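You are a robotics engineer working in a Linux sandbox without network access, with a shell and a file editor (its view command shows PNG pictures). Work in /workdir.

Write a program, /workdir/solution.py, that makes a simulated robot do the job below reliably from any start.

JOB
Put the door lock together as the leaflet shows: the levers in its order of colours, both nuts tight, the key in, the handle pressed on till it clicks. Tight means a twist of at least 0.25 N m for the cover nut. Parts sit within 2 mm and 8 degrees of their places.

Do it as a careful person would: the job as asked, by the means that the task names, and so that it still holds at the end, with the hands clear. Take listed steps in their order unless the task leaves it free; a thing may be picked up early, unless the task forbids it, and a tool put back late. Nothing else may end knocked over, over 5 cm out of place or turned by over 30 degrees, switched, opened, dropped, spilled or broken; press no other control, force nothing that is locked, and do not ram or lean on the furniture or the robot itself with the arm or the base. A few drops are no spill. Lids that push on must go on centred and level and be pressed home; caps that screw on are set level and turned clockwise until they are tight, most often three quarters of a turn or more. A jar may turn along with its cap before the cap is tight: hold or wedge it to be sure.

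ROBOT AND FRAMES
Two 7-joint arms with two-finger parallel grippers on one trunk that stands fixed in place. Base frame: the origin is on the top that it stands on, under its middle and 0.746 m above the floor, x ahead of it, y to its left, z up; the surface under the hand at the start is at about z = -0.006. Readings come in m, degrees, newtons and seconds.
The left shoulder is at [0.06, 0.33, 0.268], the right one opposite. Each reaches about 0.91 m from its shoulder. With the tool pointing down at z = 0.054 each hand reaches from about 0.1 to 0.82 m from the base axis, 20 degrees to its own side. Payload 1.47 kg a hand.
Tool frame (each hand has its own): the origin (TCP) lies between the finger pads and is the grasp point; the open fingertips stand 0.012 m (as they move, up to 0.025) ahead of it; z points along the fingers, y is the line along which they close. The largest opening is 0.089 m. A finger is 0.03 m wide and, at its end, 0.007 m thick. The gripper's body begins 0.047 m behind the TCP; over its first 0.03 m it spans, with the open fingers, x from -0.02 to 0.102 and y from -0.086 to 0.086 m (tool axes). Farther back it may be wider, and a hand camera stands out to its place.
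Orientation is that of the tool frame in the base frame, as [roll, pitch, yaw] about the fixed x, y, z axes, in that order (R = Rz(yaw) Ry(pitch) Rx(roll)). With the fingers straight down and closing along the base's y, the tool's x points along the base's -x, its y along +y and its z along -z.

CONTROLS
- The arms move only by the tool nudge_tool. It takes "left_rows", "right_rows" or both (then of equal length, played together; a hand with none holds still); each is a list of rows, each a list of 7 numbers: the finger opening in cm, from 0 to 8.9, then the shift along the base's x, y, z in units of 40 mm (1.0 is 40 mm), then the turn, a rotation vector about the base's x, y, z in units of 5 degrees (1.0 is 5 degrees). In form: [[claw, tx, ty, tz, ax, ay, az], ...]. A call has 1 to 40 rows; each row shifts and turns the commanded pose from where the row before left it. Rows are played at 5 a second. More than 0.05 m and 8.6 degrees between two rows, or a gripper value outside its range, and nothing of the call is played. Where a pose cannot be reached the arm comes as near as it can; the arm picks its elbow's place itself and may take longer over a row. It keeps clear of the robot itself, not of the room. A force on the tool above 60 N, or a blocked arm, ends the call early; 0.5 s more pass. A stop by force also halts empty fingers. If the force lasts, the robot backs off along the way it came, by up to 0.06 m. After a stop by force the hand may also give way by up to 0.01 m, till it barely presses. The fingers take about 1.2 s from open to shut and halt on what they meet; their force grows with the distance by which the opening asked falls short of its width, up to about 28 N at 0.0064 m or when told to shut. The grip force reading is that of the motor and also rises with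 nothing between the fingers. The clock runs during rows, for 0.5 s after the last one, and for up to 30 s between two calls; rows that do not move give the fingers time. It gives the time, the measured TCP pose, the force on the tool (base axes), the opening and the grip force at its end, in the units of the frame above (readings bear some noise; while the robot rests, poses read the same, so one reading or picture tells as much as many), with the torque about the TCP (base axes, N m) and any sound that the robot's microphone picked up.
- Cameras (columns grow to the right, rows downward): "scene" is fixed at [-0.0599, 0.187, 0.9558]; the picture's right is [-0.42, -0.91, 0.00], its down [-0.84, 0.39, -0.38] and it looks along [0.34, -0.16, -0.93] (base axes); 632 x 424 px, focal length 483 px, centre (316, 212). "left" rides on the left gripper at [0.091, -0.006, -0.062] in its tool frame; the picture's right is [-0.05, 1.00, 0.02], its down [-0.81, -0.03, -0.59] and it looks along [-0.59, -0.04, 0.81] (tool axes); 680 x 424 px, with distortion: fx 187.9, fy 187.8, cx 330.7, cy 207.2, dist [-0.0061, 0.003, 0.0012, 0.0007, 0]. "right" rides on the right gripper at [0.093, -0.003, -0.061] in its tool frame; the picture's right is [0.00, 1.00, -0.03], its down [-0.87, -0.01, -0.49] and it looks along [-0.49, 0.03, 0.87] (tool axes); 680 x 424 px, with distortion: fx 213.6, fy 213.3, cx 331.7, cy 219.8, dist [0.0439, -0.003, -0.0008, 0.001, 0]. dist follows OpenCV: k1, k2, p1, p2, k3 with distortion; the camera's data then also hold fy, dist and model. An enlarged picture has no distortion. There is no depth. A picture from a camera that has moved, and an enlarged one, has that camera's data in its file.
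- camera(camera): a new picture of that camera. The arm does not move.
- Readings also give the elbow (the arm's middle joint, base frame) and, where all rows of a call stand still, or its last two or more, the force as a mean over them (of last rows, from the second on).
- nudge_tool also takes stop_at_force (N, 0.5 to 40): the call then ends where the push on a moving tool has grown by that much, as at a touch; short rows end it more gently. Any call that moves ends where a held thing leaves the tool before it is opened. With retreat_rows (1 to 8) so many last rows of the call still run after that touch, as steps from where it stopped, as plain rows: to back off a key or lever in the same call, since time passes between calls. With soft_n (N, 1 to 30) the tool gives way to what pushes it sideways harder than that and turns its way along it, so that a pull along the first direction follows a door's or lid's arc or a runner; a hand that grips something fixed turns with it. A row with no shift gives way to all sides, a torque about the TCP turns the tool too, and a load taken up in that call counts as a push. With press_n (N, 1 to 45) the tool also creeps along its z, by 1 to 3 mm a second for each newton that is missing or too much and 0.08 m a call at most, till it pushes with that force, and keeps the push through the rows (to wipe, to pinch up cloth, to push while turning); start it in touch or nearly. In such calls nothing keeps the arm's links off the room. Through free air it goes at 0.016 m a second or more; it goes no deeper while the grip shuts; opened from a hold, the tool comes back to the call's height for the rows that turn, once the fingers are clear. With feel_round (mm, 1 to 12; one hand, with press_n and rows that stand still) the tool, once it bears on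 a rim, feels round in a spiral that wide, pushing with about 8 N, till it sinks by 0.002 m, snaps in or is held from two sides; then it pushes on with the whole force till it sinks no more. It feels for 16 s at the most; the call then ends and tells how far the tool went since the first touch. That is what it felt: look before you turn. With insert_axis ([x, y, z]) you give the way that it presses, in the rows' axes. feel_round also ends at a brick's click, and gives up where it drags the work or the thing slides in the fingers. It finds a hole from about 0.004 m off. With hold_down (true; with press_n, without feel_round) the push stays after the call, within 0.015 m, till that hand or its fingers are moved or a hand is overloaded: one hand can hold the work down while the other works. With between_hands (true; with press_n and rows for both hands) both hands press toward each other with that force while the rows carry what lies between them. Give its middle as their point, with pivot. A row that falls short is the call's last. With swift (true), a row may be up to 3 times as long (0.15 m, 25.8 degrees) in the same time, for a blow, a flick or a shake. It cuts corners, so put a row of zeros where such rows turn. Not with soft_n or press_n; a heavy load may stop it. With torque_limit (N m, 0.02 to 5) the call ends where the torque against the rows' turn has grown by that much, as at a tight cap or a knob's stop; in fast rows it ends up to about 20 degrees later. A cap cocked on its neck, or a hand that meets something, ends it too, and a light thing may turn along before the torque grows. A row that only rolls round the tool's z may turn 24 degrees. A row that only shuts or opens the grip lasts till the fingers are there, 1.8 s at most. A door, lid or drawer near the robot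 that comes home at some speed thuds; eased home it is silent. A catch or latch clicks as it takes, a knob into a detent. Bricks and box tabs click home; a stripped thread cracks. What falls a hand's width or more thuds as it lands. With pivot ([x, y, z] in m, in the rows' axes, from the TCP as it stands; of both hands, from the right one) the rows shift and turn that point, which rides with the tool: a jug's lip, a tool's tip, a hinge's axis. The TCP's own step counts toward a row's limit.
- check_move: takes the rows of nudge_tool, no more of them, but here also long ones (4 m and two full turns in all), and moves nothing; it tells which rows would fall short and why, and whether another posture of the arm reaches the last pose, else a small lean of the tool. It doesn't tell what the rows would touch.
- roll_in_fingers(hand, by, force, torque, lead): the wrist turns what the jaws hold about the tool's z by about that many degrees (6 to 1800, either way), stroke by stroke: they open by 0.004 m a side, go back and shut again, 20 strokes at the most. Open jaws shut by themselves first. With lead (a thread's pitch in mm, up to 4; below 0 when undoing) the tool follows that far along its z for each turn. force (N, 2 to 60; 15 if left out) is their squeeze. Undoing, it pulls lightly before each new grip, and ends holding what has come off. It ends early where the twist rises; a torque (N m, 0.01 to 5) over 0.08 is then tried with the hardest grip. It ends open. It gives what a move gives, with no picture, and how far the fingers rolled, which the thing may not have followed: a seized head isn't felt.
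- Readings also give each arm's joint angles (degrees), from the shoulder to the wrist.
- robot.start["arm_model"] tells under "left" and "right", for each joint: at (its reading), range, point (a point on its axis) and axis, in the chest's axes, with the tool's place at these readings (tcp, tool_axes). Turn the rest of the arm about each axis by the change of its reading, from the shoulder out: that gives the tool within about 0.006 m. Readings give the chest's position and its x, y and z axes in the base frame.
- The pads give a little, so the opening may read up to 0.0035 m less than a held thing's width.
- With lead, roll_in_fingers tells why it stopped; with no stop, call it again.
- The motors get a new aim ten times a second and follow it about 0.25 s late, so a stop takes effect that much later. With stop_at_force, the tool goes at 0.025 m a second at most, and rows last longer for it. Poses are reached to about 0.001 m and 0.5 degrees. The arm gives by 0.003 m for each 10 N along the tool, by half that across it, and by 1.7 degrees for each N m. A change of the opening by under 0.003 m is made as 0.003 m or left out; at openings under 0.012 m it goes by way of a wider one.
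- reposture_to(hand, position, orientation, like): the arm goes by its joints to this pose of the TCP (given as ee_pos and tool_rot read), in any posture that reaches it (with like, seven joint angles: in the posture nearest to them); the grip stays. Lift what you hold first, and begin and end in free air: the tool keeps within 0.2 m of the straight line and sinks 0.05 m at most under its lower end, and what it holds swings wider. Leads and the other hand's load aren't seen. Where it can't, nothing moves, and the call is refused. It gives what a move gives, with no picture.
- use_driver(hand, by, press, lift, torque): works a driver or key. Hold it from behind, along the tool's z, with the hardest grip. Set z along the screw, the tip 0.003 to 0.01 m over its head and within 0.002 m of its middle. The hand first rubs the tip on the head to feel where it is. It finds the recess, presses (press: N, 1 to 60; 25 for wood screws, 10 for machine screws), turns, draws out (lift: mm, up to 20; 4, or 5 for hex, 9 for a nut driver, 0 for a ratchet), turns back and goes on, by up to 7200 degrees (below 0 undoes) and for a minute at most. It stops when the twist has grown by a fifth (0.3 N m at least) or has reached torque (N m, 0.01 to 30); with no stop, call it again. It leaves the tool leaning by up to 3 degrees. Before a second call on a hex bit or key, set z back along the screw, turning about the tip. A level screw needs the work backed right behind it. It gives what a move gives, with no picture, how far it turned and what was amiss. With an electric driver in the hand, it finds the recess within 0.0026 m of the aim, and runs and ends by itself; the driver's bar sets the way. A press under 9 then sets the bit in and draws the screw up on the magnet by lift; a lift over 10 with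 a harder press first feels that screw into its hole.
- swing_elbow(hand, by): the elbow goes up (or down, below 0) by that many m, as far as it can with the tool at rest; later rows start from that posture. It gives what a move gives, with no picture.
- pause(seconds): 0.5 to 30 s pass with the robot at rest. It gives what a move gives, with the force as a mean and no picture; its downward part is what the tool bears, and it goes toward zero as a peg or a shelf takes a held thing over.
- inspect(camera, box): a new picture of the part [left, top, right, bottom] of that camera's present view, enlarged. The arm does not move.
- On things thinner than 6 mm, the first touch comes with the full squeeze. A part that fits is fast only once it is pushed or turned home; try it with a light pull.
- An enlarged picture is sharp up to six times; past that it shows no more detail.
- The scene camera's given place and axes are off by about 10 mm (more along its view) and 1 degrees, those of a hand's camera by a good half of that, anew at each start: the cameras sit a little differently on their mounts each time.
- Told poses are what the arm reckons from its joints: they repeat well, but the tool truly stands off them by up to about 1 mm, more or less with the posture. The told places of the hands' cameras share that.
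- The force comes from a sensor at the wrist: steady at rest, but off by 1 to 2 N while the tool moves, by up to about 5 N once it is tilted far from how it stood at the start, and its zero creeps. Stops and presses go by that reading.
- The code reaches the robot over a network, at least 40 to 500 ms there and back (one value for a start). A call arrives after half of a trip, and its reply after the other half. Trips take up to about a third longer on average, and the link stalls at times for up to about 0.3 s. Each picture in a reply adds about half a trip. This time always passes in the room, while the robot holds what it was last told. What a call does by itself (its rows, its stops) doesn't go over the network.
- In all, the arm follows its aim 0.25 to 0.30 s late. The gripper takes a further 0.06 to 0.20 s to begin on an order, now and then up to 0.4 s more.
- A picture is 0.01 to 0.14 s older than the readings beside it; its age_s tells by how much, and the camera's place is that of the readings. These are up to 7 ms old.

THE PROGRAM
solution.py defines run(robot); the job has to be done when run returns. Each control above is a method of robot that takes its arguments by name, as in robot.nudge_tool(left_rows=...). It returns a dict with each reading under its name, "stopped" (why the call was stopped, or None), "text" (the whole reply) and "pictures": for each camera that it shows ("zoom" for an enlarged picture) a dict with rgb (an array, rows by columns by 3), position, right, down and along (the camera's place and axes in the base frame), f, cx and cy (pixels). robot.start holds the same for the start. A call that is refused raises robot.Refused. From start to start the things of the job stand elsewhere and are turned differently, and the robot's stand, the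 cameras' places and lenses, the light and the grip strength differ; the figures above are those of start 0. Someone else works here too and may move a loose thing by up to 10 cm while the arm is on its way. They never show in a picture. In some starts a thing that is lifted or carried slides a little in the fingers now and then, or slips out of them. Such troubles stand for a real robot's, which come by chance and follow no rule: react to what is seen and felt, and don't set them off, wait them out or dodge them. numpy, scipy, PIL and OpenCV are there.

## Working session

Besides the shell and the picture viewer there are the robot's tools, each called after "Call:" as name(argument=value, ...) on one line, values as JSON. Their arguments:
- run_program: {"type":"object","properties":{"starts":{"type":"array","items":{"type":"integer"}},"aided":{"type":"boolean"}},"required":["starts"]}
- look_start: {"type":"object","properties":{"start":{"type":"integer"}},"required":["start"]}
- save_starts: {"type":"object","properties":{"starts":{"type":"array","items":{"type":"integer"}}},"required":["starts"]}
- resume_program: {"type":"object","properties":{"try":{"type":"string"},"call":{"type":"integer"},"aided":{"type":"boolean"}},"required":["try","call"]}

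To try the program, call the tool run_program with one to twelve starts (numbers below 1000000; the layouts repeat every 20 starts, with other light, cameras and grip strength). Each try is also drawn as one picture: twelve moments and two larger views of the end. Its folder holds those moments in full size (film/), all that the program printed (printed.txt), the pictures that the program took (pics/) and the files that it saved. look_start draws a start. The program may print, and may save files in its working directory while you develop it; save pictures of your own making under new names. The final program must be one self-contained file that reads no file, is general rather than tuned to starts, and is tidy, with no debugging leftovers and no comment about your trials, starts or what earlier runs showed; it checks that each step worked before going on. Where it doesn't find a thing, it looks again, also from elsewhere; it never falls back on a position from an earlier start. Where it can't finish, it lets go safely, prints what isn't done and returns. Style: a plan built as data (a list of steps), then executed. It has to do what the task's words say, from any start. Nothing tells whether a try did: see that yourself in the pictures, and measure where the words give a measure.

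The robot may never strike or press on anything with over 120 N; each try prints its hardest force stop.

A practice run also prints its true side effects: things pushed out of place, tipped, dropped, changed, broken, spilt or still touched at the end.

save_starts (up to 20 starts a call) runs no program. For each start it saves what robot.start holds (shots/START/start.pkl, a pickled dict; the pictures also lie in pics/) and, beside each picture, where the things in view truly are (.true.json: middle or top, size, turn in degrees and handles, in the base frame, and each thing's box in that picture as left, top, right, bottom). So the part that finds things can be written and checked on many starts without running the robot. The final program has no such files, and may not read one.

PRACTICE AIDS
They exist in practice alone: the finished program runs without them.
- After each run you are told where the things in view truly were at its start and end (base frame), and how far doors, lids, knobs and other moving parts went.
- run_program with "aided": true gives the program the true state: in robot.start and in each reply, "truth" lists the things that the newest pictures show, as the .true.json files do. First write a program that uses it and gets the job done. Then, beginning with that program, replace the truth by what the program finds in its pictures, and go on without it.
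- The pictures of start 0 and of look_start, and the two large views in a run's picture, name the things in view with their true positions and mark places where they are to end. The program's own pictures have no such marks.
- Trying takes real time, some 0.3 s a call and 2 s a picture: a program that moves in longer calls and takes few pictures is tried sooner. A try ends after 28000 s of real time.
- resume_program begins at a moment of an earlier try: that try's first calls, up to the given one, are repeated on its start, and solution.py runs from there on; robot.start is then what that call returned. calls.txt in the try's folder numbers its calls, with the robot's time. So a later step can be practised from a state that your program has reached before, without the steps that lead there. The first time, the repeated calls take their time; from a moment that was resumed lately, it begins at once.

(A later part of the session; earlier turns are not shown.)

```bash
cd /workdir && cat src/75_nuts.py src/80_plan.py src/10_geometry.py
```

```text
# ---------------------------------------------------------------- tightening a nut with both hands

TIGHT = 0.25
STROKE = 90


@dataclass
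class Stance:
    """An arm at work: its tool's pose, the posture from which it comes in, and the room that it takes."""
    arm: Arm
    tool: np.ndarray
    outside: np.ndarray
    strain: float
    spheres: tuple


def stances(bench, arm, tools, roll=0):
    """The stances for those of the tool poses that the arm can get to and roll in, easiest first."""
    found = []
    for tool in tools:
        strain, outside = bench.room.best_posture(arm.hand, pose(z=50) @ tool @ pose(z=-25), tool)
        if strain < np.inf:
            sweep = nearest_posture(arm.hand, tool, outside) + np.outer(np.arange(0, roll + 1, 30) - roll / 2, np.eye(7)[6])
            centres, radii, links = arm_spheres(arm.hand, sweep)
            spheres = centres[:, links < 8].reshape(-1, 3), np.tile(radii[links < 8], len(sweep))
            found.append(Stance(arm, tool, outside, strain + bench.room.strain(arm.hand, sweep).mean(), spheres))
    return sorted(found, key=lambda stance: stance.strain)


def pressing_tools(bench, nut):
    """Poses in which shut fingers, leaning away from the nut, hover over a corner of the cover."""
    points = bench.surroundings().surface()
    points = points[points[:, 2] > bench.room.table + LID + 3]
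    body = list(itertools.product((-20, 102), (-45, 45), (-47, -100)))
    for corner in np.array(rectangle(-58, 58, -36, 36)):
        away = corner - nut.seat[:2, 3]
        for swing, lean, roll in itertools.product((-60, -30, 0, 30, 60), (20, 35, 50), range(0, 360, 30)):
            tool = (bench.case.place @ pose(*corner, LID + 16, np.degrees(np.arctan2(away[1], away[0])) + swing)
                    @ rotation(1, lean) @ DOWN @ pose(z=-fingertip(0), yaw=roll))
            if norm(away) > 60 and apply(tool, body)[:, 2].min() > bench.room.table + 42:
                if leeway(pose(z=-12) @ tool, 0, points) > 10:
                    yield tool


def choose_stances(bench, nut):
    """The stances of the arm that turns the nut and of the one that keeps the lock from turning."""
    home = bench.case.place @ pose(z=-THREAD) @ nut.seat
    turning, pressing = [T @ nut.grips[0].tool for T in nut.alike(home)], list(pressing_tools(bench, nut))
    options = []
    for arm in bench.arms:
        for turner, holder in itertools.product(stances(bench, arm, turning, STROKE), stances(bench, arm.other, pressing)):
            gap = sphere_gap(*turner.spheres, *holder.spheres)
            if gap > 12:
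                options.append((turner.strain + holder.strain + 30 * np.exp(-gap / 20), turner, holder))
    for _, turner, holder in sorted(options, key=lambda option: option[0])[:30]:
        hand = holder.arm.hand
        if route(bench.room, hand, HOME[hand], holder.outside, BARE_HAND, turner.spheres):
            return turner, holder
    raise Setback(f"there is no room for both hands at the {nut.name}")


@contextlib.contextmanager
def taking(stance):
    """The arm comes to its stance, and leaves it by the way it came whatever happens there."""
    arm = stance.arm
    arm.go(stance.outside)
    outside, opening = arm.aim, arm.opening
    try:
        yield
    finally:
        arm.grip(opening)
        arm.lift_off()
        arm.move(outside)


def hold_down(arm, tool):
    """Presses on the cover with shut fingers; the push lasts until that hand moves again."""
    arm.move(pose(z=15) @ tool, tool, step=12)
    if not arm.lower(22, 4, 1.5):
        raise Setback("the cover is not under the fingers")
    arm.press(25, 8, hold_down=True)


def stroke(arm, nut, torque, turn=15.0):
    """Turns the nut by one stroke at most, and goes back open; tells whether the twist rose to the torque."""
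    start, opening = arm.aim, arm.opening
    arm.grip(0)
    if arm.gap < nut.grips[0].width - 4:
        raise Setback(f"the {nut.name} is not between the fingers")
    reply = arm.move(start @ pose(yaw=STROKE), turn=turn, torque_limit=torque)
    arm.grip(opening)
    arm.move(start, turn=8 if reply["stopped"] else 15)
    return "torque" in (reply["stopped"] or "")


def nut_height(bench, arm, nut):
    """Looks how far the nut still stands over the cover."""
    measure_loose(bench, arm, bench.case)
    guess = pose(*nut.seat[:2, 3], nut.fitted[2, 3])
    nut.fitted = measure_fitted(bench, arm, nut, guess, (0.2, 0.2, 2), (0, 0, 3, 0, 0, 0))
    return nut.fitted[2, 3] - LID * bench.size


def run_down(bench, arm, nut, tool):
    """Turns the nut until it bears on the cover, and on until the pads slip. The tool's pose is in the case's frame."""
    snug = False
    for _ in range(12):
        if nut_height(bench, arm, nut) < 1.2 and snug:
            for _ in range(4):
                stroke(arm, nut, 2 * TIGHT, 8)
            if any(stroke(arm, nut, TIGHT) for _ in range(3)):
                return
        arm.move(bench.case.place @ tool @ pose(yaw=-STROKE / 2))
        snug = any(stroke(arm, nut, TIGHT) for _ in range(360 // STROKE))
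    raise Setback(f"the {nut.name} does not come tight")


def tighten(bench, nut):
    """One hand holds the lock down while the other turns the nut."""
    set_in(bench, nut)
    turner, holder = choose_stances(bench, nut)
    arm, to_case = turner.arm, inv(bench.case.place)
    arm.other.park()
    arm.other.grip(0)
    arm.calibrate()
    arm.grip(nut.grips[0].width + 10)
    with taking(turner):
        for over in (26, 0):
            nut_height(bench, arm, nut)
            arm.move(pose(z=over) @ bench.case.place @ to_case @ turner.tool, step=12)
        with taking(holder):
            hold_down(holder.arm, bench.case.place @ to_case @ holder.tool)
            run_down(bench, arm, nut, to_case @ turner.tool)
    measure_loose(bench, arm, bench.case)
# ---------------------------------------------------------------- the plan

@dataclass
class Step:
    text: str
    action: callable
    part: str = None


def stand_clear(bench):
    for arm in sorted(bench.arms, key=lambda arm: -norm(arm.joints - HOME[arm.hand])):
        arm.park()


PLAN = [
    Step("find the case", find_case),
    Step("read the leaflet", read_leaflet),
    Step("find the parts", find_parts),
    Step("put the latch bolt in", set_in, "latch bolt"),
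    Step("put the follower in", set_in, "follower"),
    Step("put the spring in", set_in, "spring"),
    Step("tuck the spring down", tuck_in, "spring"),
    Step("put the dead bolt in", set_in, "dead bolt"),
    *(Step(f"put the {lever} in", set_in, lever) for lever in LEVERS),
    Step("put the spacer on", set_in, "spacer"),
    Step("put the cover on", set_in, "cover"),
    Step("put the first nut on", set_in, "first nut"),
    Step("tighten the first nut", tighten, "first nut"),
    Step("put the second nut on", set_in, "second nut"),
    Step("tighten the second nut", tighten, "second nut"),
    Step("put the key in", set_in, "key"),
    Step("put the spindle in", set_in, "spindle"),
    Step("put the rose on", set_in, "rose"),
    Step("put the handle on", set_in, "handle"),
    Step("press the handle home", press_home, "handle"),
    Step("bring the hands clear", stand_clear),
]
ATTEMPTS = 10


def back_off(bench):
    """Lifts the hands after a setback; a part that has left the fingers counts as lost below them."""
    for arm in bench.arms:
        with contextlib.suppress(Setback):
            if arm.part and not arm.holding:
                release(arm)
            arm.rise()


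def persist(bench, step):
    """Does a step, trying afresh after each setback."""
    for _ in range(ATTEMPTS):
        try:
            return step.action(bench, bench.parts[step.part]) if step.part else step.action(bench)
        except Setback as setback:
            print(f"Setback: {setback}.")
            back_off(bench)
    raise Defeat(f"{ATTEMPTS} attempts to {step.text} failed")


def give_up(bench):
    for arm in bench.arms:
        with contextlib.suppress(Setback):
            if arm.part:
                put_back(arm)
    back_off(bench)
    with contextlib.suppress(Setback):
        stand_clear(bench)


def execute(bench, plan):
    for k, step in enumerate(plan):
        try:
            persist(bench, step)
        except Defeat as defeat:
            give_up(bench)
            print(f"Stopped: {defeat}. Not done: {', '.join(step.text for step in plan[k:])}.")
            return
    print("The lock is together.")


def run(robot):
    execute(Bench(robot), PLAN)
"""Assembles the mortice lock as its leaflet shows.

The hand cameras find the parts and measure them against drawings of their edges. The plan is a list of
steps, each of which picks one part, seats it, and checks the result. Lengths are in mm, angles in degrees.
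"""
import contextlib
import itertools
import re
from dataclasses import dataclass, field, replace

import cv2
import numpy as np
from scipy.spatial.transform import Rotation


# ---------------------------------------------------------------- geometry

def rotation(axis, angle):
    """4 x 4 turn (or a stack of them) about the x, y or z axis (0, 1, 2)."""
    a = np.radians(np.asarray(angle, float))
    T = np.tile(np.eye(4), a.shape + (1, 1))
    i, j = (axis + 1) % 3, (axis + 2) % 3
    T[..., i, i] = T[..., j, j] = np.cos(a)
    T[..., j, i] = np.sin(a)
    T[..., i, j] = -np.sin(a)
    return T


def pose(x=0.0, y=0.0, z=0.0, yaw=0.0):
    T = rotation(2, yaw)
    T[:3, 3] = x, y, z
    return T


def twist(v):
    """Pose from a shift and a rotation vector."""
    T = pose(*v[:3])
    T[:3, :3] = cv2.Rodrigues(np.radians(np.asarray(v[3:6], float)))[0]
    return T


def turn_of(T):
    return Rotation.from_matrix(T[:3, :3]).as_rotvec(degrees=True)


def twist_of(T):
    return np.r_[T[:3, 3], turn_of(T)]


def yaw_of(T):
    return np.degrees(np.arctan2(T[1, 0], T[0, 0]))


def tilt_of(T):
    return np.degrees(np.arccos(np.clip(T[2, 2], -1, 1)))


def apply(T, points):
    return np.asarray(points, float) @ T[:3, :3].T + T[:3, 3]


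def wrap(angle, period=360.0):
    return (angle + period / 2) % period - period / 2


def norm(v):
    return np.linalg.norm(v, axis=-1)


def unit(v):
    return v / np.maximum(norm(v), 1e-9)[..., None]


inv = np.linalg.inv
DOWN = rotation(0, 180)
```

```bash
cd /workdir && cat src/55_arm.py src/20_kinematics.py
```

```text
# ---------------------------------------------------------------- driving an arm

WIDE_OPEN = 89.0
BARE_HAND = np.array([(x, y, 25.0) for x in (-16, 16) for y in (-45, 45)] + [(102, 0, -47)])


class Setback(Exception):
    """Something went wrong that a fresh attempt may mend."""


def camera_pose(picture):
    T = pose(*1000 * np.asarray(picture["position"]))
    T[:3, :3] = Rotation.from_matrix(np.c_[picture["right"], picture["down"], picture["along"]]).as_matrix()
    return T


class Arm:
    """One arm with its gripper and its camera."""

    def __init__(self, robot, hand, readings, room):
        self.robot, self.hand, self.readings, self.room = robot, hand, readings, room
        self.other = self.part = self.hold = self.held = self.source = None
        self.aim = self.tool = self.told_pose()
        self.station = self.joints
        self.opening, self.calibrated, self.pressing, self.clicked = WIDE_OPEN, False, False, False
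        self.lens = robot.camera(camera=hand)["pictures"][hand]
        self.told_mount = self.mount = inv(self.tool) @ camera_pose(self.lens)

    def reading(self, name):
        return np.array(self.readings[f"{self.hand}_{name}"], float)

    def told_pose(self):
        T = pose(*1000 * self.reading("ee_pos"))
        T[:3, :3] = Rotation.from_euler("xyz", self.reading("tool_rot"), degrees=True).as_matrix()
        return T

    @property
    def joints(self):
        return self.reading("joint angles") * JOINT_SIGN[self.hand]

    @property
    def gap(self):
        return 1000 * float(self.reading("finger_gap"))

    @property
    def holding(self):
        return self.part is not None and self.gap > max(self.hold.width - 4, self.opening + 1.2)

    @property
    def load(self):
        """Points of the hand and of what it holds, in the tool's frame."""
        return BARE_HAND if self.part is None else np.vstack([BARE_HAND, apply(self.held, self.part.shape.sample(40))])

    def call(self, control, **arguments):
        try:
            reply = getattr(self.robot, control)(**arguments)
        except self.robot.Refused as refusal:
            raise Setback(f"the robot refused {control}: {refusal}") from refusal
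        self.readings.update(reply)
        self.tool = self.told_pose()
        self.clicked |= bool(re.search("heard.*(snap|click)", reply["text"]))
        return reply

    def move(self, *targets, step=25.0, turn=8.0, **options):
        """Goes straight through the tool poses, by at most `step` and `turn` a row."""
        rows, targets = [], [skirting(target) for target in targets]
        for a, b in itertools.pairwise((self.aim, *targets)):
            shift, swing = b[:3, 3] - a[:3, 3], turn_of(b @ inv(a))
            n = int(max(norm(shift) / step, norm(swing) / turn)) + 1
            rows += [[self.opening / 10, *(shift / 40 / n).tolist(), *(swing / 5 / n).tolist()]] * n
        for first in range(0, len(rows), 40):
            reply = self.call("nudge_tool", **{f"{self.hand}_rows": rows[first:first + 40]}, **options)
            if reply["stopped"]:
                break
        miss = np.inf if reply["stopped"] or "press_n" in options else norm((self.tool - targets[-1])[:3, 3])
        self.aim = targets[-1] if miss < 10 else self.tool
        if miss > 20 and (miss < np.inf or not options):
            self.room.refused[self.hand] += [self.station, self.joints]
            raise Setback(f"the {self.hand} hand did not get there: {reply['stopped'] or 'out of reach'}")
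        return reply

    def creep(self, target, force=4.0, step=1.0):
        """Goes toward a pose until it touches something; tells whether it did."""
        return bool(self.move(target, step=step, stop_at_force=force)["stopped"])

    def lower(self, depth, force=4.0, step=1.0):
        return self.creep(pose(z=-depth) @ self.aim, force, step)

    def weigh(self):
        self.call("pause", seconds=0.6)
        return -self.reading("ft_force")[2]

    def press(self, force, rows=1, **options):
        """Pushes straight down."""
        self.pressing = True
        self.move(*[self.aim] * rows, press_n=force, insert_axis=[0, 0, -1], **options)

    def lift_off(self):
        """Ends a push; the arm has sprung under it, so the tool only follows after a while."""
        start = self.tool[2, 3]
        for _ in range(8):
            if self.pressing:
                self.move(pose(z=15) @ self.aim, step=5)
                self.pressing = self.tool[2, 3] < start + 10

    def rise(self):
        """Lifts the hand and its load straight up, clear of the things on the table."""
        self.lift_off()
        lack = self.room.table + HOVER - apply(self.aim, self.load)[:, 2].min()
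        if lack > 1:
            self.move(*(pose(z=lack * share) @ self.aim for share in np.linspace(0.2, 1, int(lack / 15) + 2) ** 2))

    def grip(self, opening):
        if opening != self.opening:
            self.opening = float(opening)
            self.call("nudge_tool", **{f"{self.hand}_rows": [[self.opening / 10] + [0.0] * 6]})

    def reposture(self, q):
        """Turns the joints evenly to a posture; tells whether the robot would."""
        T = link_poses(self.hand, q)[-1]
        try:
            reply = self.call("reposture_to", hand=self.hand, position=(T[:3, 3] / 1000).tolist(),
                              orientation=Rotation.from_matrix(T[:3, :3]).as_euler("xyz", degrees=True).tolist(),
                              like=(q * JOINT_SIGN[self.hand]).tolist())
        except Setback:
            return False
        self.aim = self.tool if reply["stopped"] else T
        if reply["stopped"]:
            raise Setback(f"the {self.hand} arm was stopped: {reply['stopped']}")
        return True

    def follow(self, stations):
        """Goes through postures. A stretch that is refused is taken in short steps, close to a base by straight ones."""
        for goal in itertools.filterfalse(self.reposture, stations):
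            steps = np.linspace(self.joints, goal, int(norm(goal - self.joints) / 30) + 2)[1:]
            for q in itertools.filterfalse(self.reposture, steps):
                self.move(link_poses(self.hand, q)[-1])
                if norm(q - self.joints) > 40:
                    raise Setback(f"the {self.hand} arm does not get into its posture")

    def go(self, goal):
        """Goes to a posture through free air; one that it cannot get to is shunned from then on."""
        other = arm_spheres(self.other.hand, self.other.joints)[:2]
        stations, self.station = route(self.room, self.hand, self.joints, goal, self.load, other), goal
        try:
            if not stations:
                raise Setback(f"the {self.hand} arm finds no free way")
            self.follow(stations)
        except Setback:
            self.room.refused[self.hand].append(goal)
            raise

    def park(self):
        if norm(self.joints - HOME[self.hand]) > 20:
            self.go(HOME[self.hand])

    def travel(self, goal):
        """Goes to a posture once the other arm is out of the way."""
        self.other.park()
        self.go(goal)

    def look(self, points, margin=1.1):
        """An enlarged picture that holds as many of the points as the camera sees."""
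        lens = self.lens
        ahead = apply(inv(self.tool @ self.mount), points)
        ahead = np.clip(ahead / np.maximum(ahead[:, 2:], 1), -2, 2)
        matrix = np.array([[lens["f"], 0, lens["cx"]], [0, lens.get("fy", lens["f"]), lens["cy"]], [0, 0, 1]])
        uv = cv2.projectPoints(ahead, np.zeros(3), np.zeros(3), matrix, np.array(lens.get("dist", [0] * 5), float))[0]
        size = np.array(lens["rgb"].shape[1::-1])
        low, high = np.clip([uv.min((0, 1)), uv.max((0, 1))], 0, size)
        half = size * np.clip(margin * ((high - low) / size).max(), 1 / 6, 0.9) / 2
        middle = np.clip((low + high) / 2, half, size - half)
        frame = np.rint(np.r_[middle - half, middle + half]).astype(int).tolist()
        picture = self.call("inspect", camera=self.hand, box=frame)["pictures"]["zoom"]
        self.tool = tool = camera_pose(picture) @ inv(self.told_mount)
        return View(picture["rgb"], tool @ self.mount, picture["f"], np.array([picture["cx"], picture["cy"]]) - 0.5,
                    draw_fingers(self.gap).weighted(0).moved(tool), tool)

    def calibrate(self):
        """Finds how the camera truly sits on the hand from pictures of the fingers."""
        if self.calibrated:
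            return
        self.grip(WIDE_OPEN)
        fingers = draw_fingers(self.gap)
        points = fingers.edges[:, :3]
        views = [replace(self.look(apply(self.tool, points[side * points[:, 1] > 0]), 1.4), screens=Shape())
                 for side in (-1, 1)]
        tool, slack = views[-1].tool, (4, 4, 4, 0.6, 0.6, 0.6)
        starts = (tool @ pose(*shift) for shift in itertools.product((-9, -3, 3, 9), repeat=3))
        best = max((fit(fingers, start, views, slack, 8) for start in starts), key=lambda f: f.score)
        best = fit(fingers, best.pose, views, slack, 1)
        if best.score < 0.55:
            raise Setback(f"the {self.hand} camera cannot make out the fingers")
        self.mount, self.calibrated = inv(best.pose) @ tool @ self.mount, True
# ---------------------------------------------------------------- arm kinematics

HANDS = ("left", "right")
SHOULDER = {"left": np.array([60.0, 330.0, 268.0]), "right": np.array([60.0, -330.0, 268.0])}
JOINT_SIGN = {"left": np.array([-1, 1, -1, 1, -1, 1, -1]), "right": np.ones(7)}
JOINT_LOW = np.array([-175.0, -116, -175, -3, -175, -95, -175])
JOINT_HIGH = np.array([175.0, 118, 175, 181, 175, 178, 175])
UPPER_ARM, FOREARM, WRIST = (52.5, 0, 293.0), (-77.5, 0, 342.5), (-76.0, 0, 97.0)
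FLANGE_TO_TOOL = pose(0, 0, 149.8, 180)


def link_poses(hand, q):
    """Poses of the seven links and of the tool for joint angles q (..., 7)."""
    q = np.asarray(q, float)
    offsets = (SHOULDER[hand], (0, 0, 0), (0, 0, 0), UPPER_ARM, FOREARM, (0, 0, 0), WRIST)
    T, out = np.eye(4), []
    for k, offset in enumerate(offsets):
        T = T @ pose(*offset) @ rotation(1 if k % 2 else 2, q[..., k])
        out.append(T)
    return out + [T @ FLANGE_TO_TOOL]


def postures(hand, T, spacing=4.0, margin=(6, 6, 6, 3, 6, 6, 6)):
    """Joint angles that reach tool pose T, sampled along the last joint."""
    q7 = np.repeat(np.arange(-172, 173, spacing), 2)
    link6 = T @ inv(FLANGE_TO_TOOL) @ rotation(2, -q7) @ inv(pose(*WRIST))
    v = np.einsum("nji,nj->ni", link6[:, :3, :3], SHOULDER[hand] - link6[:, :3, 3])
    a, b = np.array(UPPER_ARM), np.array(FOREARM)
    with np.errstate(invalid="ignore"):
        bend = np.arccos((norm(v) ** 2 - a @ a - b @ b) / (2 * norm(a) * norm(b)))
        q4 = np.degrees(bend + np.arctan2(a[0], a[2]) - np.arctan2(b[0], b[2]))
        u = -b - rotation(1, -q4)[:, :3, :3] @ a
        q5 = np.degrees(np.arcsin(-v[:, 1] / u[:, 0]))
        q5[1::2] = wrap(180 - q5[1::2])
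        q6 = np.degrees(np.arctan2(u[:, 0] * np.cos(np.radians(q5)), u[:, 2]) - np.arctan2(v[:, 0], v[:, 2]))
        R = link6 @ rotation(1, -q6) @ rotation(2, -q5) @ rotation(1, -q4)
        q1 = np.degrees(np.arctan2(R[:, 1, 2], R[:, 0, 2]))
        q2 = np.degrees(np.arccos(np.clip(R[:, 2, 2], -1, 1)))
        q3 = np.degrees(np.arctan2(R[:, 2, 1], -R[:, 2, 0]))
        q = wrap(np.vstack([np.c_[q1, q2, q3, q4, q5, q6, q7], np.c_[q1 + 180, -q2, q3 + 180, q4, q5, q6, q7]]))
        return q[np.all((q > JOINT_LOW + margin) & (q < JOINT_HIGH - margin), axis=1)]


def nearest_posture(hand, T, like):
    q = postures(hand, T)
    return q[norm(q - like).argmin()]


def beads(*stations):
    """Overlapping spheres (x, y, z, radius) strung along the given ones."""
    out = [np.array(stations[:1], float)]
    for a, b in itertools.pairwise(np.array(stations, float)):
        n = int(np.ceil(norm(b[:3] - a[:3]) / min(a[3], b[3])))
        out.append(np.linspace(a, b, n + 1)[1:])
    return np.vstack(out)


LINK_SPHERES = (
    (0, beads((0, 0, -230, 52), (0, 0, -100, 48), (0, 0, 0, 50))),
    (1, beads((0, 75, 0, 58), (0, 75, 105, 48), (0, 0, 115, 48), (0, 0, 180, 48))),
    (2, beads((0, 0, 200, 48), (52, 0, 293, 50))),
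    (3, beads((0, -80, 0, 52), (-60, -75, 80, 42), (-77, 0, 120, 42))),
    (4, beads((0, 0, -170, 42), (0, -20, -130, 38), (0, -75, -70, 30), (0, -65, 0, 40))),
    (5, beads((0, 0, 0, 42), (-76, 0, -30, 44), (-76, 0, 90, 42))),
    (7, beads((0, -33, -75, 32), (0, 33, -75, 32))),
    (7, beads((55, 0, -105, 22), (93, 0, -68, 22))),
    (8, beads((0, -35, -45, 28), (0, -12, 0, 16), (0, 12, 0, 16), (0, 35, -45, 28))),
    (7, beads((0, 0, -120, 45))),
    (8, beads((0, 0, 24, 8))),
)


def arm_spheres(hand, q):
    """Centres (..., n, 3), radii and link numbers of the spheres that enclose an arm.

    Link 8 is the fingers; the last two spheres are the flange and the fingertips.
    """
    T = link_poses(hand, q)
    T.append(T[-1])
    mirror = (1, JOINT_SIGN[hand][0], 1)
    centres = [s[:, :3] * mirror @ np.swapaxes(T[k][..., :3, :3], -1, -2) + T[k][..., None, :3, 3]
               for k, s in LINK_SPHERES]
    return (np.concatenate(centres, axis=-2), np.concatenate([s[:, 3] for _, s in LINK_SPHERES]),
            np.concatenate([np.full(len(s), k) for k, s in LINK_SPHERES]))
```

```bash
cd /workdir && cat src/40_vision.py src/45_search.py
```

```text
# ---------------------------------------------------------------- measuring in pictures

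@dataclass
class View:
    """An undistorted picture, its camera, the shapes that may hide things in it, and the pose of its hand."""
    rgb: np.ndarray
    camera: np.ndarray
    focal: float
    centre: np.ndarray
    screens: Shape
    tool: np.ndarray

    def __post_init__(self):
        self.tone = cv2.GaussianBlur(np.log(self.rgb.astype(np.float32) + 40), (0, 0), 0.7)
        self.station = tuple(np.rint(self.camera[:3, 3] / 10))

    def project(self, points):
        c = apply(inv(self.camera), points)
        return c[..., :2] / np.maximum(c[..., 2:], 1.0) * self.focal + self.centre

    def contains(self, uv, border=3):
        return np.all((uv > border) & (uv < np.array(self.rgb.shape[1::-1]) - 1 - border), axis=-1)

    def merit(self, points):
        """How well each point shows: best from straight above, zero where hidden."""
        uv, eye = self.project(points), self.camera[:3, 3]
        merit = unit(eye - points)[:, 2] * self.contains(uv, 8)
        merit[merit > 0] *= ~self.screens.hides(points[merit > 0], eye)
        return merit

    def colours(self, points):
        """The colours of those points that show."""
        uv = self.project(points)
        uv = np.rint(uv[self.contains(uv) & ~self.screens.hides(points, self.camera[:3, 3])]).astype(int)
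        return self.rgb[uv[:, 1], uv[:, 0]].astype(float)


@dataclass
class Probes:
    """Lines across a shape's edges, with the offsets and strengths of the picture's edges along each."""
    points: np.ndarray
    normals: np.ndarray
    weights: np.ndarray
    pixel: np.ndarray
    offsets: np.ndarray
    strengths: np.ndarray

    def nearest(self, shift, spread):
        """The most likely offset for each probe when it has moved by `shift`, and the belief in it."""
        belief = self.strengths * np.exp(-0.5 * ((self.offsets - shift[:, None]) / spread[:, None]) ** 2)
        best = np.arange(len(belief)), belief.argmax(1)
        return self.offsets[best], belief[best]


def probe(shape, T, view, reach, limit=900):
    """Finds the picture's edges within `reach` of those of the shape at pose T."""
    eye = apply(inv(T), view.camera[:3, 3])
    edges = shape.edges[view.contains(view.project(apply(T, shape.edges[:, :3])), -60)]
    stride = len(edges) // (2 * limit) + 1
    p, t, w = Shape(edges[::stride], shape.solids).outline(eye)
    world = apply(T, p)
    keep = view.contains(view.project(world), 5) & ~view.screens.hides(world, view.camera[:3, 3], 1.0)
    p, t, w = p[keep], t[keep], w[keep] * stride
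    if not len(p):
        return p, p, w, w, np.zeros((0, 5)), np.zeros((0, 5))
    m = unit(np.cross(t, eye - p))
    uv, ahead, aside = (view.project(apply(T, p + d)) for d in (0, 0.1 * t, 0.1 * m))
    along = unit(ahead - uv)
    across = along[:, ::-1] * (1, -1)
    rate = ((aside - uv) * across).sum(1) * 10
    across, pixel = across * np.sign(rate)[:, None], 1 / np.abs(rate)
    n = int(np.clip(reach / np.median(pixel), 3, 60)) + 3
    steps = np.arange(-n, n + 1)
    grid = uv[:, None] + steps[:, None] * across[:, None]
    strips = [cv2.remap(view.tone, (grid + k * along[:, None]).astype(np.float32), None, cv2.INTER_LINEAR,
                        borderMode=cv2.BORDER_REPLICATE) for k in (-2, 0, 2)]
    mean = sum(strips) / 3
    slope = norm(mean[:, 2:] - mean[:, :-2]) / 2
    skew = norm(strips[2] - strips[0])[:, 2:-2] / 4
    left, mid, right = slope[:, :-2], slope[:, 1:-1], slope[:, 2:]
    peak = (mid > left) & (mid >= right)
    strength = peak * mid ** 2 / (mid ** 2 + 0.016 ** 2 + (2.5 * skew) ** 2) * (0.85 + 0.15 * np.tanh(mid / 0.1))
    offset = steps[2:-2] + peak * 0.5 * (left - right) / np.minimum(left - 2 * mid + right, -1e-9)
    best = np.arange(len(p))[:, None], np.argsort(-strength, axis=1)[:, :5]
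    return p, m, w, pixel, offset[best] * pixel[:, None], strength[best]


def probe_all(shape, T, views, reach):
    return Probes(*map(np.concatenate, zip(*(probe(shape, T, view, reach) for view in views))))


@dataclass
class Fit:
    """A measured pose, the share of the shape's edges that the pictures bear out, and how much of it shows."""
    pose: np.ndarray
    score: float = 0.0
    seen: float = 0.0
    size: float = 1.0


def best_start(probes, J, reach, slack):
    """The shift and turn, on a coarse grid, that brings most probes onto an edge."""
    pick = slice(None, None, len(J) // 250 + 1)
    w, J = probes.weights[pick], J[pick] * slack
    gain, axes = np.linalg.eigh(J.T @ (J * w[:, None]) / w.sum())
    gain, axes = np.sqrt(np.maximum(gain[-3:], 1e-9)), axes[:, -3:]
    step = max(reach / 9, 0.2)
    spans = [np.arange(-n, n + 1) * step / g for g in gain for n in [int(min(0.7 * reach, 2.5 * g) / step)]]
    grid = np.stack(np.meshgrid(*spans), -1).reshape(-1, 3) @ axes.T
    bins = np.arange(-60, 61) * step / 3
    table = (probes.strengths[pick, :, None] * np.exp(-0.5 * ((probes.offsets[pick, :, None] - bins) / step) ** 2))
    index = np.clip(np.rint(grid @ J.T * 3 / step).astype(int) + 60, 0, 120)
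    score = table.max(1)[np.arange(len(J)), index] @ w / w.sum() - 0.004 * norm(grid) ** 2
    return grid[score.argmax()] * slack, step


def fit(shape, guess, views, slack, reach=3.0, stretch=1e-6):
    """Lays a shape's edges onto the pictures' edges.

    `slack` tells how far the guess may be off along and about the shape's axes, `stretch` how far its size.
    """
    slack = np.r_[slack, stretch]
    total = np.zeros(7)
    for stage, span in enumerate((reach, max(reach / 3, 1.0), 0.8)):
        probes = probe_all(shape.scaled(1 + total[6]), guess @ twist(total), views, span)
        if len(probes.points) < 12:
            return Fit(guess)
        p, m = probes.points, probes.normals
        J = np.c_[m, np.radians(np.cross(p, m)), (p * m).sum(1)]
        x, coarse = best_start(probes, J, reach, slack) if stage == 0 else (np.zeros(7), span / 3)
        fine = 0.1 + 0.5 * probes.pixel
        for blur in np.geomspace(1.5 * coarse, 0.03, 8):
            offset, belief = probes.nearest(J @ x, fine + blur)
            w = belief * probes.weights / (fine + blur) ** 2 / 8
            x = np.linalg.solve(J.T @ (J * w[:, None]) + np.diag(slack ** -2), J.T @ (w * offset) - total / slack ** 2)
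        total += x
    belief = probes.nearest(J @ x, 1.6 * fine)[1]
    return Fit(guess @ twist(total), belief @ probes.weights / probes.weights.sum(), probes.weights.sum(), 1 + total[6])


def match(shape, guess, views, slack, spread, frame=None, reach=4.0, sure=0.72):
    """Fits a shape; unless that fit is sure, also from guesses that lie off by `spread`, which have to fit better.

    Slack and spread go by the axes of `frame`, or else by the base's axes through the shape's middle.
    """
    def merit(found):
        off = twist_of(inv(frame) @ found.pose) / slack
        return found.score - 0.015 * np.log1p(off @ off) * max(50 / (found.seen + 1), 1) ** 2

    frame = pose(*apply(guess, shape.middle)) if frame is None else frame
    shape = shape.moved(inv(frame) @ guess)
    best = fit(shape, frame, views, slack, reach)
    if best.score < sure:
        starts = itertools.product(*({-off, 0, off} for off in spread))
        other = max((fit(shape, frame @ twist(start), views, slack, reach) for start in starts), key=merit)
        for _ in range(2):
            other = fit(shape, other.pose, views, slack, reach)
            best = other if merit(other) > merit(best) + 0.03 else best
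    return replace(best, pose=best.pose @ inv(frame) @ guess)
# ---------------------------------------------------------------- searching pictures for a shape

class Chart:
    """Pictures redrawn as seen from straight above, at any height, to search for things that lie level."""
    DIRECTIONS = 12

    def __init__(self, views, low, high, cell=1.25):
        self.views, self.low, self.cell, self.pitch = views, np.array(low[:2], float), cell, 2.4 * cell
        self.cells = ((np.array(high[:2]) - self.low) / self.cell).astype(int)
        self.layers = {}

    def picture(self, z):
        """The plane at height z, two pixels a cell, each from the view that sees it best, and that view's number."""
        size, step = tuple(2 * self.cells), self.cell / 2
        x, y = (np.linspace(a, a + n * self.cell, n // 4) for a, n in zip(self.low, self.cells))
        points = np.stack([*np.meshgrid(x, y), np.full((len(y), len(x)), z)], -1).reshape(-1, 3)
        merit = np.array([view.merit(points) for view in self.views])
        source = np.where(merit.max(0) > 0, merit.argmax(0), 255).astype(np.uint8).reshape(len(y), -1)
        source = cv2.resize(source, size, interpolation=cv2.INTER_NEAREST)
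        plane = np.array([[step, 0, self.low[0] - step / 2], [0, step, self.low[1] - step / 2], [0, 0, z], [0, 0, 1]])
        tone = np.zeros((*source.shape, 3), np.float32)
        for k, view in enumerate(self.views):
            lens = np.array([[view.focal, 0, view.centre[0], 0], [0, view.focal, view.centre[1], 0], [0, 0, 1, 0]])
            blur = max(0.5 * step * view.focal / abs(view.camera[2, 3] - z), 0.1)
            warped = cv2.warpPerspective(cv2.GaussianBlur(view.tone, (0, 0), blur), lens @ inv(view.camera) @ plane,
                                         size, flags=cv2.INTER_LINEAR | cv2.WARP_INVERSE_MAP,
                                         borderMode=cv2.BORDER_REPLICATE)
            cv2.copyTo(warped, np.uint8(source == k), tone)
        return tone, source

    def layer(self, level):
        """For each direction, how surely an edge that runs that way lies at each cell."""
        if level not in self.layers:
            tone, source = self.picture(level * self.pitch)
            gx, gy = (cv2.Sobel(tone, -1, k, 1 - k, scale=1 / 8) for k in (1, 0))
            c, s = (cv2.blur(v @ np.ones(3, np.float32), (3, 3)) for v in (gy * gy - gx * gx, -2 * gx * gy))
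            power = np.hypot(c, s) + 1e-12
            strength = power / (power + 0.016 ** 2 + 0.15 * cv2.dilate(power, np.ones((5, 5))))
            strength[cv2.morphologyEx(source, cv2.MORPH_GRADIENT, np.ones((5, 5))) > 0] = 0
            maps = []
            for a in np.arange(self.DIRECTIONS, dtype=np.float32) * np.float32(2 * np.pi / self.DIRECTIONS):
                aligned = np.clip(2.5 * (c * np.cos(a) + s * np.sin(a)) / power - 1.4, 0, 1)
                fine = cv2.dilate(np.uint8(255 * strength * aligned), np.ones((3, 3)))
                maps.append(cv2.resize(fine, tuple(self.cells), interpolation=cv2.INTER_AREA))
            self.layers[level] = np.uint8(np.clip(maps - 0.5 * np.mean(maps, axis=0, dtype=np.float32), 0, 255))
        return self.layers[level]

    def search(self, shape, z, yaws, count, allowed=None):
        """The likeliest poses of a shape at height z, within a range of yaws, whose middle is at an allowed place."""
        span = yaws[1] - yaws[0]
        p, t, w = shape.outline(np.array([0.0, 0.0, 1e5]))
        pick = np.searchsorted(np.cumsum(w), (np.arange(90) + 0.5) * w.sum() / 90)
        middle = np.r_[(p.min(0) + p.max(0))[:2] / 2, 0]
        p, t = p[pick] - middle, t[pick]
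        reach = int(norm(p[:, :2]).max() / self.cell) + 2
        levels = np.rint((p[:, 2] + z) / self.pitch).astype(int)
        layers = {k: np.pad(self.layer(k), ((0, 0), (reach, reach), (reach, reach))) for k in set(levels)}
        nx, ny = self.cells
        best, best_yaw = np.zeros((ny, nx), np.uint16), np.zeros((ny, nx), np.float32)
        for yaw in np.linspace(*yaws, int(np.radians(span) * reach / 1.6) + 1, endpoint=False):
            shifts = np.rint(apply(pose(yaw=yaw), p)[:, :2] / self.cell).astype(int) + reach
            ways = np.rint((np.degrees(np.arctan2(t[:, 1], t[:, 0])) + yaw) * self.DIRECTIONS / 180).astype(int)
            score = np.zeros_like(best)
            for (i, j), level, way in zip(shifts, levels, ways % self.DIRECTIONS):
                score += layers[level][way, j:j + ny, i:i + nx]
            best_yaw[score > best] = yaw
            np.maximum(best, score, out=best)
        if allowed:
            spots = self.low + self.cell * np.mgrid[:nx:4, :ny:4].T
            best *= cv2.resize(np.uint8(allowed(np.insert(spots, 2, z, axis=-1))), (nx, ny))
        found = []
        for _ in range(count):
            j, i = np.unravel_index(best.argmax(), best.shape)
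            spot = pose(*(self.low + self.cell * np.array([i, j])), z, best_yaw[j, i])
            found += [spot @ pose(yaw=flip) @ pose(*-middle) for flip in (0, 180) if flip < span or not flip]
            cv2.circle(best, (int(i), int(j)), 7, 0, -1)
        return found

    def candidates(self, shape, z, yaws=(0, 360), count=6, allowed=None, height_slack=0.7, stretch=1e-6):
        """Searches for a shape, and rates each find by the pictures from the two places that see it best."""
        stations = [list(group) for _, group in itertools.groupby(self.views, lambda view: view.station)]
        slack, found = (2, 2, height_slack, 0.1, 0.1, 4), []
        for guess in self.search(shape, z, yaws, count, allowed):
            points = apply(guess, shape.sample(30))
            merit = np.array([np.max([view.merit(points) for view in views], axis=0).mean() for views in stations])
            best = np.argsort(-merit)[:2]
            fits = [fit(shape, guess, stations[k], slack, 2.4 * self.cell, stretch) for k in best]
            found.append(replace(fits[0], score=np.average([f.score for f in fits], weights=merit[best] ** 3 + 1e-9)))
        return sorted(found, key=lambda f: -f.score)
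```

```bash
cd /workdir && cat src/50_room.py src/30_shapes.py
```

```text
# ---------------------------------------------------------------- room for the arms

CLUTTER, RACKS = 85.0, 18.0
HOVER = 100.0
BODY_MARGIN, FLANGE_MARGIN = 18.0, 130.0
UNSEEN_LEAFLET = pose(430, 0, 0, -90) @ LEAFLET_SLOPE, (-900, 0, -300), (900, 330, 0)
HOME = {"left": np.array([5.0, -20, 0, 70, 0, 130, 0]), "right": np.array([-40.0, -35, 20, 80, 0, 135, 0])}
PARKED = {hand: arm_spheres(other, HOME[other])[:2] for hand, other in (HANDS, HANDS[::-1])}


def box_distance(points, low, high):
    """Distance from an upright box, negative inside it."""
    beyond = np.maximum(np.subtract(low, points), np.subtract(points, high))
    return norm(np.maximum(beyond, 0)) + np.minimum(beyond.max(-1), 0)


def sphere_gap(centres, radii, others, other_radii, axis=(-1, -2)):
    """The least gap between two sets of spheres; with axis -1, for each of the first set."""
    squares = ((centres ** 2).sum(-1)[..., None] + (others ** 2).sum(-1)[..., None, :]
               - 2 * centres @ np.swapaxes(others, -1, -2))
    return (np.sqrt(np.maximum(squares, 0)) - radii[:, None] - other_radii).min(axis)


def from_base(points):
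    """The level way to each point from the axis of the nearer arm's base."""
    return points[..., :2] - np.where(points[..., 1:2] > 0, SHOULDER["left"][:2], SHOULDER["right"][:2])


def trespass(tips):
    """How far fingertips are inside the bulging zone that the robot keeps free round a base."""
    return np.interp(tips[..., 2], (0, 10, 20, 40, 110), (77, 81, 89, 94, 108)) - norm(from_base(tips))


def skirting(tool):
    """A tool pose, shifted out of that zone."""
    tips = apply(tool, (0, 0, 24))
    return pose(*unit(from_base(tips)) * max(trespass(tips) + 1, 0)) @ tool


def joint_path(*stations):
    return np.vstack([np.linspace(a, b, int(np.abs(b - a).max() / 5) + 3) for a, b in itertools.pairwise(stations)])


@dataclass
class Room:
    """What the arms keep clear of. Walls are taken to stand just beyond what has been seen of the table."""
    table: float = -5.0
    right: float = -440.0
    back: float = 660.0
    blocks: dict = field(default_factory=lambda: {"leaflet": UNSEEN_LEAFLET})
    refused: dict = field(default_factory=lambda: {hand: [] for hand in HANDS})

    def distance(self, points):
        pole = norm(points[..., :2] - (-40, 0)) - np.where(points[..., 2] < 110, 65, 45)
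        gaps = [points[..., 1] - self.right, self.back - points[..., 0], pole]
        return np.min(gaps + [box_distance(apply(inv(T), points), *ends) for T, *ends in self.blocks.values()], axis=0)

    def clearance(self, hand, q, load=None):
        """How near an arm comes to the room or the robot. A load, as points on the tool, also clears the clutter."""
        centres, radii, links = arm_spheres(hand, q)
        arm, near, far = (links > 0) & (links < 8), links < 2, links > 4
        over_table = centres[..., 2] - self.table - np.where(links < 7, CLUTTER, RACKS)
        to_robot = np.minimum(sphere_gap(centres[..., far, :], radii[far], centres[..., near, :], radii[near]),
                              sphere_gap(centres, radii, *PARKED[hand]))
        gaps = [(self.distance(centres) - radii)[..., arm].min(-1),
                3 * (norm(from_base(centres[..., -2, :])) - FLANGE_MARGIN), -40 * trespass(centres[..., -1, :]),
                ((over_table - radii) * np.where(links < 7, 1, 3))[..., arm].min(-1),
                np.maximum(to_robot - BODY_MARGIN, to_robot / 2)]
        if load is not None:
            tool = link_poses(hand, q)[-1]
            points = load @ np.swapaxes(tool[..., :3, :3], -1, -2) + tool[..., None, :3, 3]
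            gaps += [self.distance(points).min(-1), 4 * (points[..., 2].min(-1) - self.table - CLUTTER),
                     sphere_gap(points, np.zeros(len(load)), centres[..., near, :], radii[near])]
        return np.min(gaps, axis=0)

    def strain(self, hand, q):
        """How awkward each posture is; infinite where it would touch something."""
        gap = self.clearance(hand, q)
        spare = np.c_[np.minimum(q - JOINT_LOW, JOINT_HIGH - q), q[:, 3] - 23]
        cost = (q[:, 2] ** 2 + q[:, 4] ** 2) / 80 ** 2 + (5 * np.exp(-spare / 12) + 50 * np.exp(-spare / 4)).sum(1)
        cost += 8 * np.exp(-gap / 20) + 40 * np.exp(-gap / 6)
        for posture in self.refused[hand]:
            cost += np.select([norm((q - posture)[:, :6]) < near for near in (15, 30)], (np.inf, 20))
        return np.where(gap > 5, cost, np.inf)

    def best_posture(self, hand, high, low=None, wrist=1):
        """The strain and joint angles at tool pose `high`, from which the tool can go straight on to `low`.

        The wrist should bend to the side that the sign of `wrist` tells: bending it over swings the tool wide.
        """
        q = postures(hand, skirting(high))
        below = q if low is None else postures(hand, low)
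        if not len(q) or not len(below):
            return np.inf, None
        jump = np.abs(q[:, None] - below)[..., [0, 2, 4, 6]].max(-1)
        cost = (self.strain(hand, q) + (self.strain(hand, below) + (jump / 25) ** 4).min(1)) / 2
        cost += 25 * (wrist * q[:, 5] < 0)
        return cost.min(), q[cost.argmin()]


def route(room, hand, start, goal, load, other=None):
    """Postures that lead from start to goal, each reached by turning all joints evenly, or None."""
    def gaps(q):
        gap = room.clearance(hand, q, load)
        return gap if other is None else np.minimum(gap, sphere_gap(*arm_spheres(hand, q)[:2], *other))

    def free(a, b):
        path = joint_path(a, b)
        trail = link_poses(hand, path)[-1][:, :3, 3]
        chord = np.linspace(trail[0], trail[-1], 20)
        if norm(trail[:, None] - chord).min(1).max() > 170 or trail[:, 2].min() < chord[:, 2].min() - 40:
            return False
        gap = gaps(path)
        gone = np.arange(len(gap)) - 2
        return np.all(gap >= np.minimum(15, np.minimum(gap[0] + gone, gap[-1] + gone[::-1])))

    if other is not None and sphere_gap(*arm_spheres(hand, goal)[:2], *other) < 0:
        return None
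    if free(start, goal):
        return [goal]
    lifts = np.array([(0, -up, 0, -out, 0, up + out, 0) for up, out in ((6, 0), (3, 10), (15, 0), (10, 20), (25, -10))])
    lifted = (np.linspace(start, goal, 5)[:, None] + lifts).reshape(-1, 7)
    scatter = np.random.default_rng(0).normal(size=(24, *lifted.shape)) * np.linspace(5, 40, 24)[:, None, None]
    vias = np.vstack([lifted, np.r_[start[:6], goal[6]], np.r_[goal[:6], start[6]], *(lifted + scatter)])
    vias = np.clip(vias, JOINT_LOW + 10, JOINT_HIGH - 10)
    trees = [[start]], [[goal]]
    for via in vias[gaps(vias) > 15]:
        nearest = [sorted(tree, key=lambda way: 40 * len(way) + norm(way[-1] - via))[:3] for tree in trees]
        out, back = ways = [next((way + [via] for way in some if free(way[-1], via)), None) for some in nearest]
        if out and back:
            return out[1:] + back[-2::-1]
        for tree, way in zip(trees, ways):
            tree += [way] if way else []
    return None
# ---------------------------------------------------------------- drawings of things

EDGE_SPACING = 1.0


@dataclass
class Shape:
    """Edges are rows of point, tangent, the two face normals, rounding radius and weight.

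    Solids are upright prisms (frame, outline segments, bottom, top) that hide what lies behind them.
    """
    edges: np.ndarray = field(default_factory=lambda: np.zeros((0, 14)))
    solids: tuple = ()

    def __add__(self, other):
        return Shape(np.vstack([self.edges, other.edges]), self.solids + other.solids)

    def moved(self, T):
        size = norm(T[:3, 0])
        e = self.edges.copy()
        e[:, :3] = apply(T, e[:, :3])
        e[:, 3:12] = (e[:, 3:12].reshape(-1, 3) @ T[:3, :3].T / size).reshape(-1, 9)
        e[:, 12] *= size
        return Shape(e, tuple((T @ frame, *rest) for frame, *rest in self.solids))

    def scaled(self, size):
        return self.moved(np.diag([size, size, size, 1.0]))

    def weighted(self, weight):
        return Shape(self.edges * np.r_[np.ones(13), weight] if weight else self.edges[:0], self.solids)

    @property
    def middle(self):
        return (self.edges[:, :3].min(0) + self.edges[:, :3].max(0)) / 2

    def sample(self, count):
        return self.edges[np.linspace(0, len(self.edges) - 1, count).astype(int), :3]

    def surface(self):
        """Points on the edges and round the bars."""
        p, t, r = self.edges[:, :3], self.edges[:, 3:6], self.edges[:, 12:13]
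        u = unit(np.cross(t, (0.01, 0.02, 1)))
        bars = r[:, 0] > 2
        rings = [p + r * (c * u + s * np.cross(t, u)) for c, s in disc(1, n=8)]
        return np.vstack([p + r * unit(self.edges[:, 6:9] + self.edges[:, 9:12])] + [ring[bars][::3] for ring in rings])

    def hides(self, points, eye, skip=0.5):
        """Which points have a solid between them and the eye, not counting the first `skip` mm."""
        hidden = np.zeros(len(points), bool)
        start = (skip / norm(eye - points))[:, None]
        for frame, segments, bottom, top in self.solids:
            p = apply(inv(frame), points)
            d = apply(inv(frame), eye) - p + 1e-9
            corners = np.c_[[segments.min((0, 1)), segments.max((0, 1))], [bottom, top]]
            spans = np.sort((corners[:, None] - p) / d, axis=0)
            near = ~hidden & (np.maximum(spans[0].max(1), start[:, 0]) <= np.minimum(spans[1].min(1), 1))
            p, d, t0 = p[near], d[near], start[near]
            a, e = segments[:, 0], segments[:, 1] - segments[:, 0]
            wx, wy = a[:, 0] - p[:, :1], a[:, 1] - p[:, 1:2]
            det = d[:, :1] * e[:, 1] - d[:, 1:2] * e[:, 0] + 1e-12
            t, u = (wx * e[:, 1] - wy * e[:, 0]) / det, (wx * d[:, 1:2] - wy * d[:, :1]) / det
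            crosses = (u >= 0) & (u < 1)
            enter, leave = np.maximum(spans[0][near, 2:], t0), spans[1][near, 2:]
            hidden[near] = (crosses & (t > enter) & (t < leave)).any(1) | ((crosses & (t > enter)).sum(1) % 2 == 1)
        return hidden

    def outline(self, eye):
        """Points, tangents and weights of the edges that show from the eye."""
        e = self.edges
        p, t, a, b, r = e[:, :3], e[:, 3:6], e[:, 6:9], e[:, 9:12], e[:, 12]
        view = unit(eye - p)
        faces = ((a * view).sum(1) > 0).astype(int) + ((b * view).sum(1) > 0)
        faces[(faces == 2) & (r > 5)] = 0
        faces[norm(a) == 0] = 1
        out = unit(np.cross(t, view))
        out[(out * (a + b)).sum(1) < 0] *= -1
        p = p + r[:, None] * np.where(faces[:, None] == 2, unit(a + b), out)
        weight = e[:, 13] * np.where((faces == 2) & (r > 0.2), 0.35, 1) * norm(np.cross(t, view))
        keep = np.flatnonzero(faces)
        keep = keep[~self.hides(p[keep], eye, 0.5 + 2.5 * np.minimum(r[keep], 1))]
        return p[keep], t[keep], weight[keep]


def edge_rows(points, tangent, a, b, radius=0.0, weight=1.0):
    columns = [np.broadcast_to(c, np.shape(points)) for c in (points, tangent, a, b)]
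    return Shape(np.c_[np.hstack(columns), np.tile([radius, weight], (len(points), 1))])


def line(start, end, a, b, radius=0.0, spacing=EDGE_SPACING):
    """A straight edge between two faces with the normals a and b; a long one counts less for its length."""
    start, end, a, b = (np.asarray(v, float) for v in (start, end, a, b))
    n = max(int(norm(end - start) / spacing - 0.437), 1)
    points = np.linspace(start, end, n + 2)[1:-1] - radius * (a + b) / (1 + a @ b)
    return edge_rows(points, unit(end - start), a, b, radius, min(1, (20 / n) ** 0.6))


def rod(start, end, radius):
    """The two flanks of a round bar."""
    return line(start, end, (0, 0, 0), (0, 0, 0), radius) + line(end, start, (0, 0, 0), (0, 0, 0), radius)


def tube(path, radius):
    """The two flanks of a bent bar."""
    tangent = unit(np.gradient(path, axis=0))
    return edge_rows(path, tangent, 0, 0, radius) + edge_rows(path, -tangent, 0, 0, radius)


def disc(radius, x=0.0, y=0.0, n=20):
    a = np.linspace(0, 2 * np.pi, n, endpoint=False)
    return np.c_[x + radius * np.cos(a), y + radius * np.sin(a)]


def rectangle(x0, x1, y0, y1):
    return [(x0, y0), (x1, y0), (x1, y1), (x0, y1)]


def rounded(x0, x1, y0, y1, radius):
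    arcs = disc(radius, n=12)[(3 * np.arange(2, 6)[:, None] + np.arange(4)) % 12]
    return (np.array(rectangle(x0 + radius, x1 - radius, y0 + radius, y1 - radius))[:, None] + arcs).reshape(-1, 2)


def solid(loops, bottom, top):
    segments = np.vstack([np.stack([loop, np.roll(loop, -1, 0)], 1) for loop in loops])
    return Shape(solids=((np.eye(4), segments.astype(float), bottom, top),))


def prism(outline, bottom, top, holes=(), radius=0.0, skip=()):
    """An upright prism; loops run anticlockwise, and the sides numbered in `skip` get no edges."""
    loops = [np.array(outline, float)] + [np.array(hole, float)[::-1] for hole in holes]
    shape, side = solid(loops, bottom, top), itertools.count()
    for loop in loops:
        ahead = np.roll(loop, -1, 0)
        normals = np.c_[unit(ahead - loop)[:, ::-1] * (1, -1), np.zeros(len(loop))]
        for p, q, before, normal in zip(loop, ahead, np.roll(normals, 1, 0), normals):
            if next(side) in skip:
                continue
            shape += line((*p, top), (*q, top), normal, (0, 0, 1), radius)
            shape += line((*p, bottom), (*q, bottom), normal, (0, 0, -1), radius).weighted(0.6)
            if np.cross(before, normal)[2] > 0.6:
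                shape += line((*p, bottom), (*p, top), before, normal, radius)
    return shape


def box(x0, x1, y0, y1, bottom, top, radius=0.0):
    return prism(rectangle(x0, x1, y0, y1), bottom, top, radius=radius)


def marking(outline, z, spacing=EDGE_SPACING):
    up = (0, 0, 1)
    return sum((line((*p, z), (*q, z), up, up, 0, spacing) for p, q in zip(outline, np.roll(outline, -1, 0))), Shape())


def turned(profile, x=0.0, y=0.0):
    """A round body; the profile (radius, height) runs up its outside, then inward and down its bore."""
    profile = np.array(profile, float)
    steps = unit(np.diff(np.vstack([profile[0] - (1, 0), profile, profile[-1] - (1, 0)]), axis=0))
    shape = Shape()
    for k, (r, z) in enumerate(profile):
        ring = np.c_[disc(1, n=int(4.37 * r) + 16), np.zeros(int(4.37 * r) + 16)]
        a, b = (ring * s[1] - (0, 0, s[0]) for s in steps[k:k + 2])
        shape += edge_rows(ring * r + (0, 0, z), np.cross((0, 0, 1), ring), a, b, weight=1 if k else 0.6)
    bore = [disc(profile[-1, 0] * 1.02)] if profile[-1, 1] < profile[:, 1].max() else []
    for (r0, z0), (r1, z1) in itertools.pairwise(profile):
        if z1 > z0:
            shape += solid([disc(min(r0, r1))] + bore, z0, z1)
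            if r0 == r1:
                shape += rod((0, 0, z0), (0, 0, z1), r0)
    return shape.moved(pose(x, y))
```

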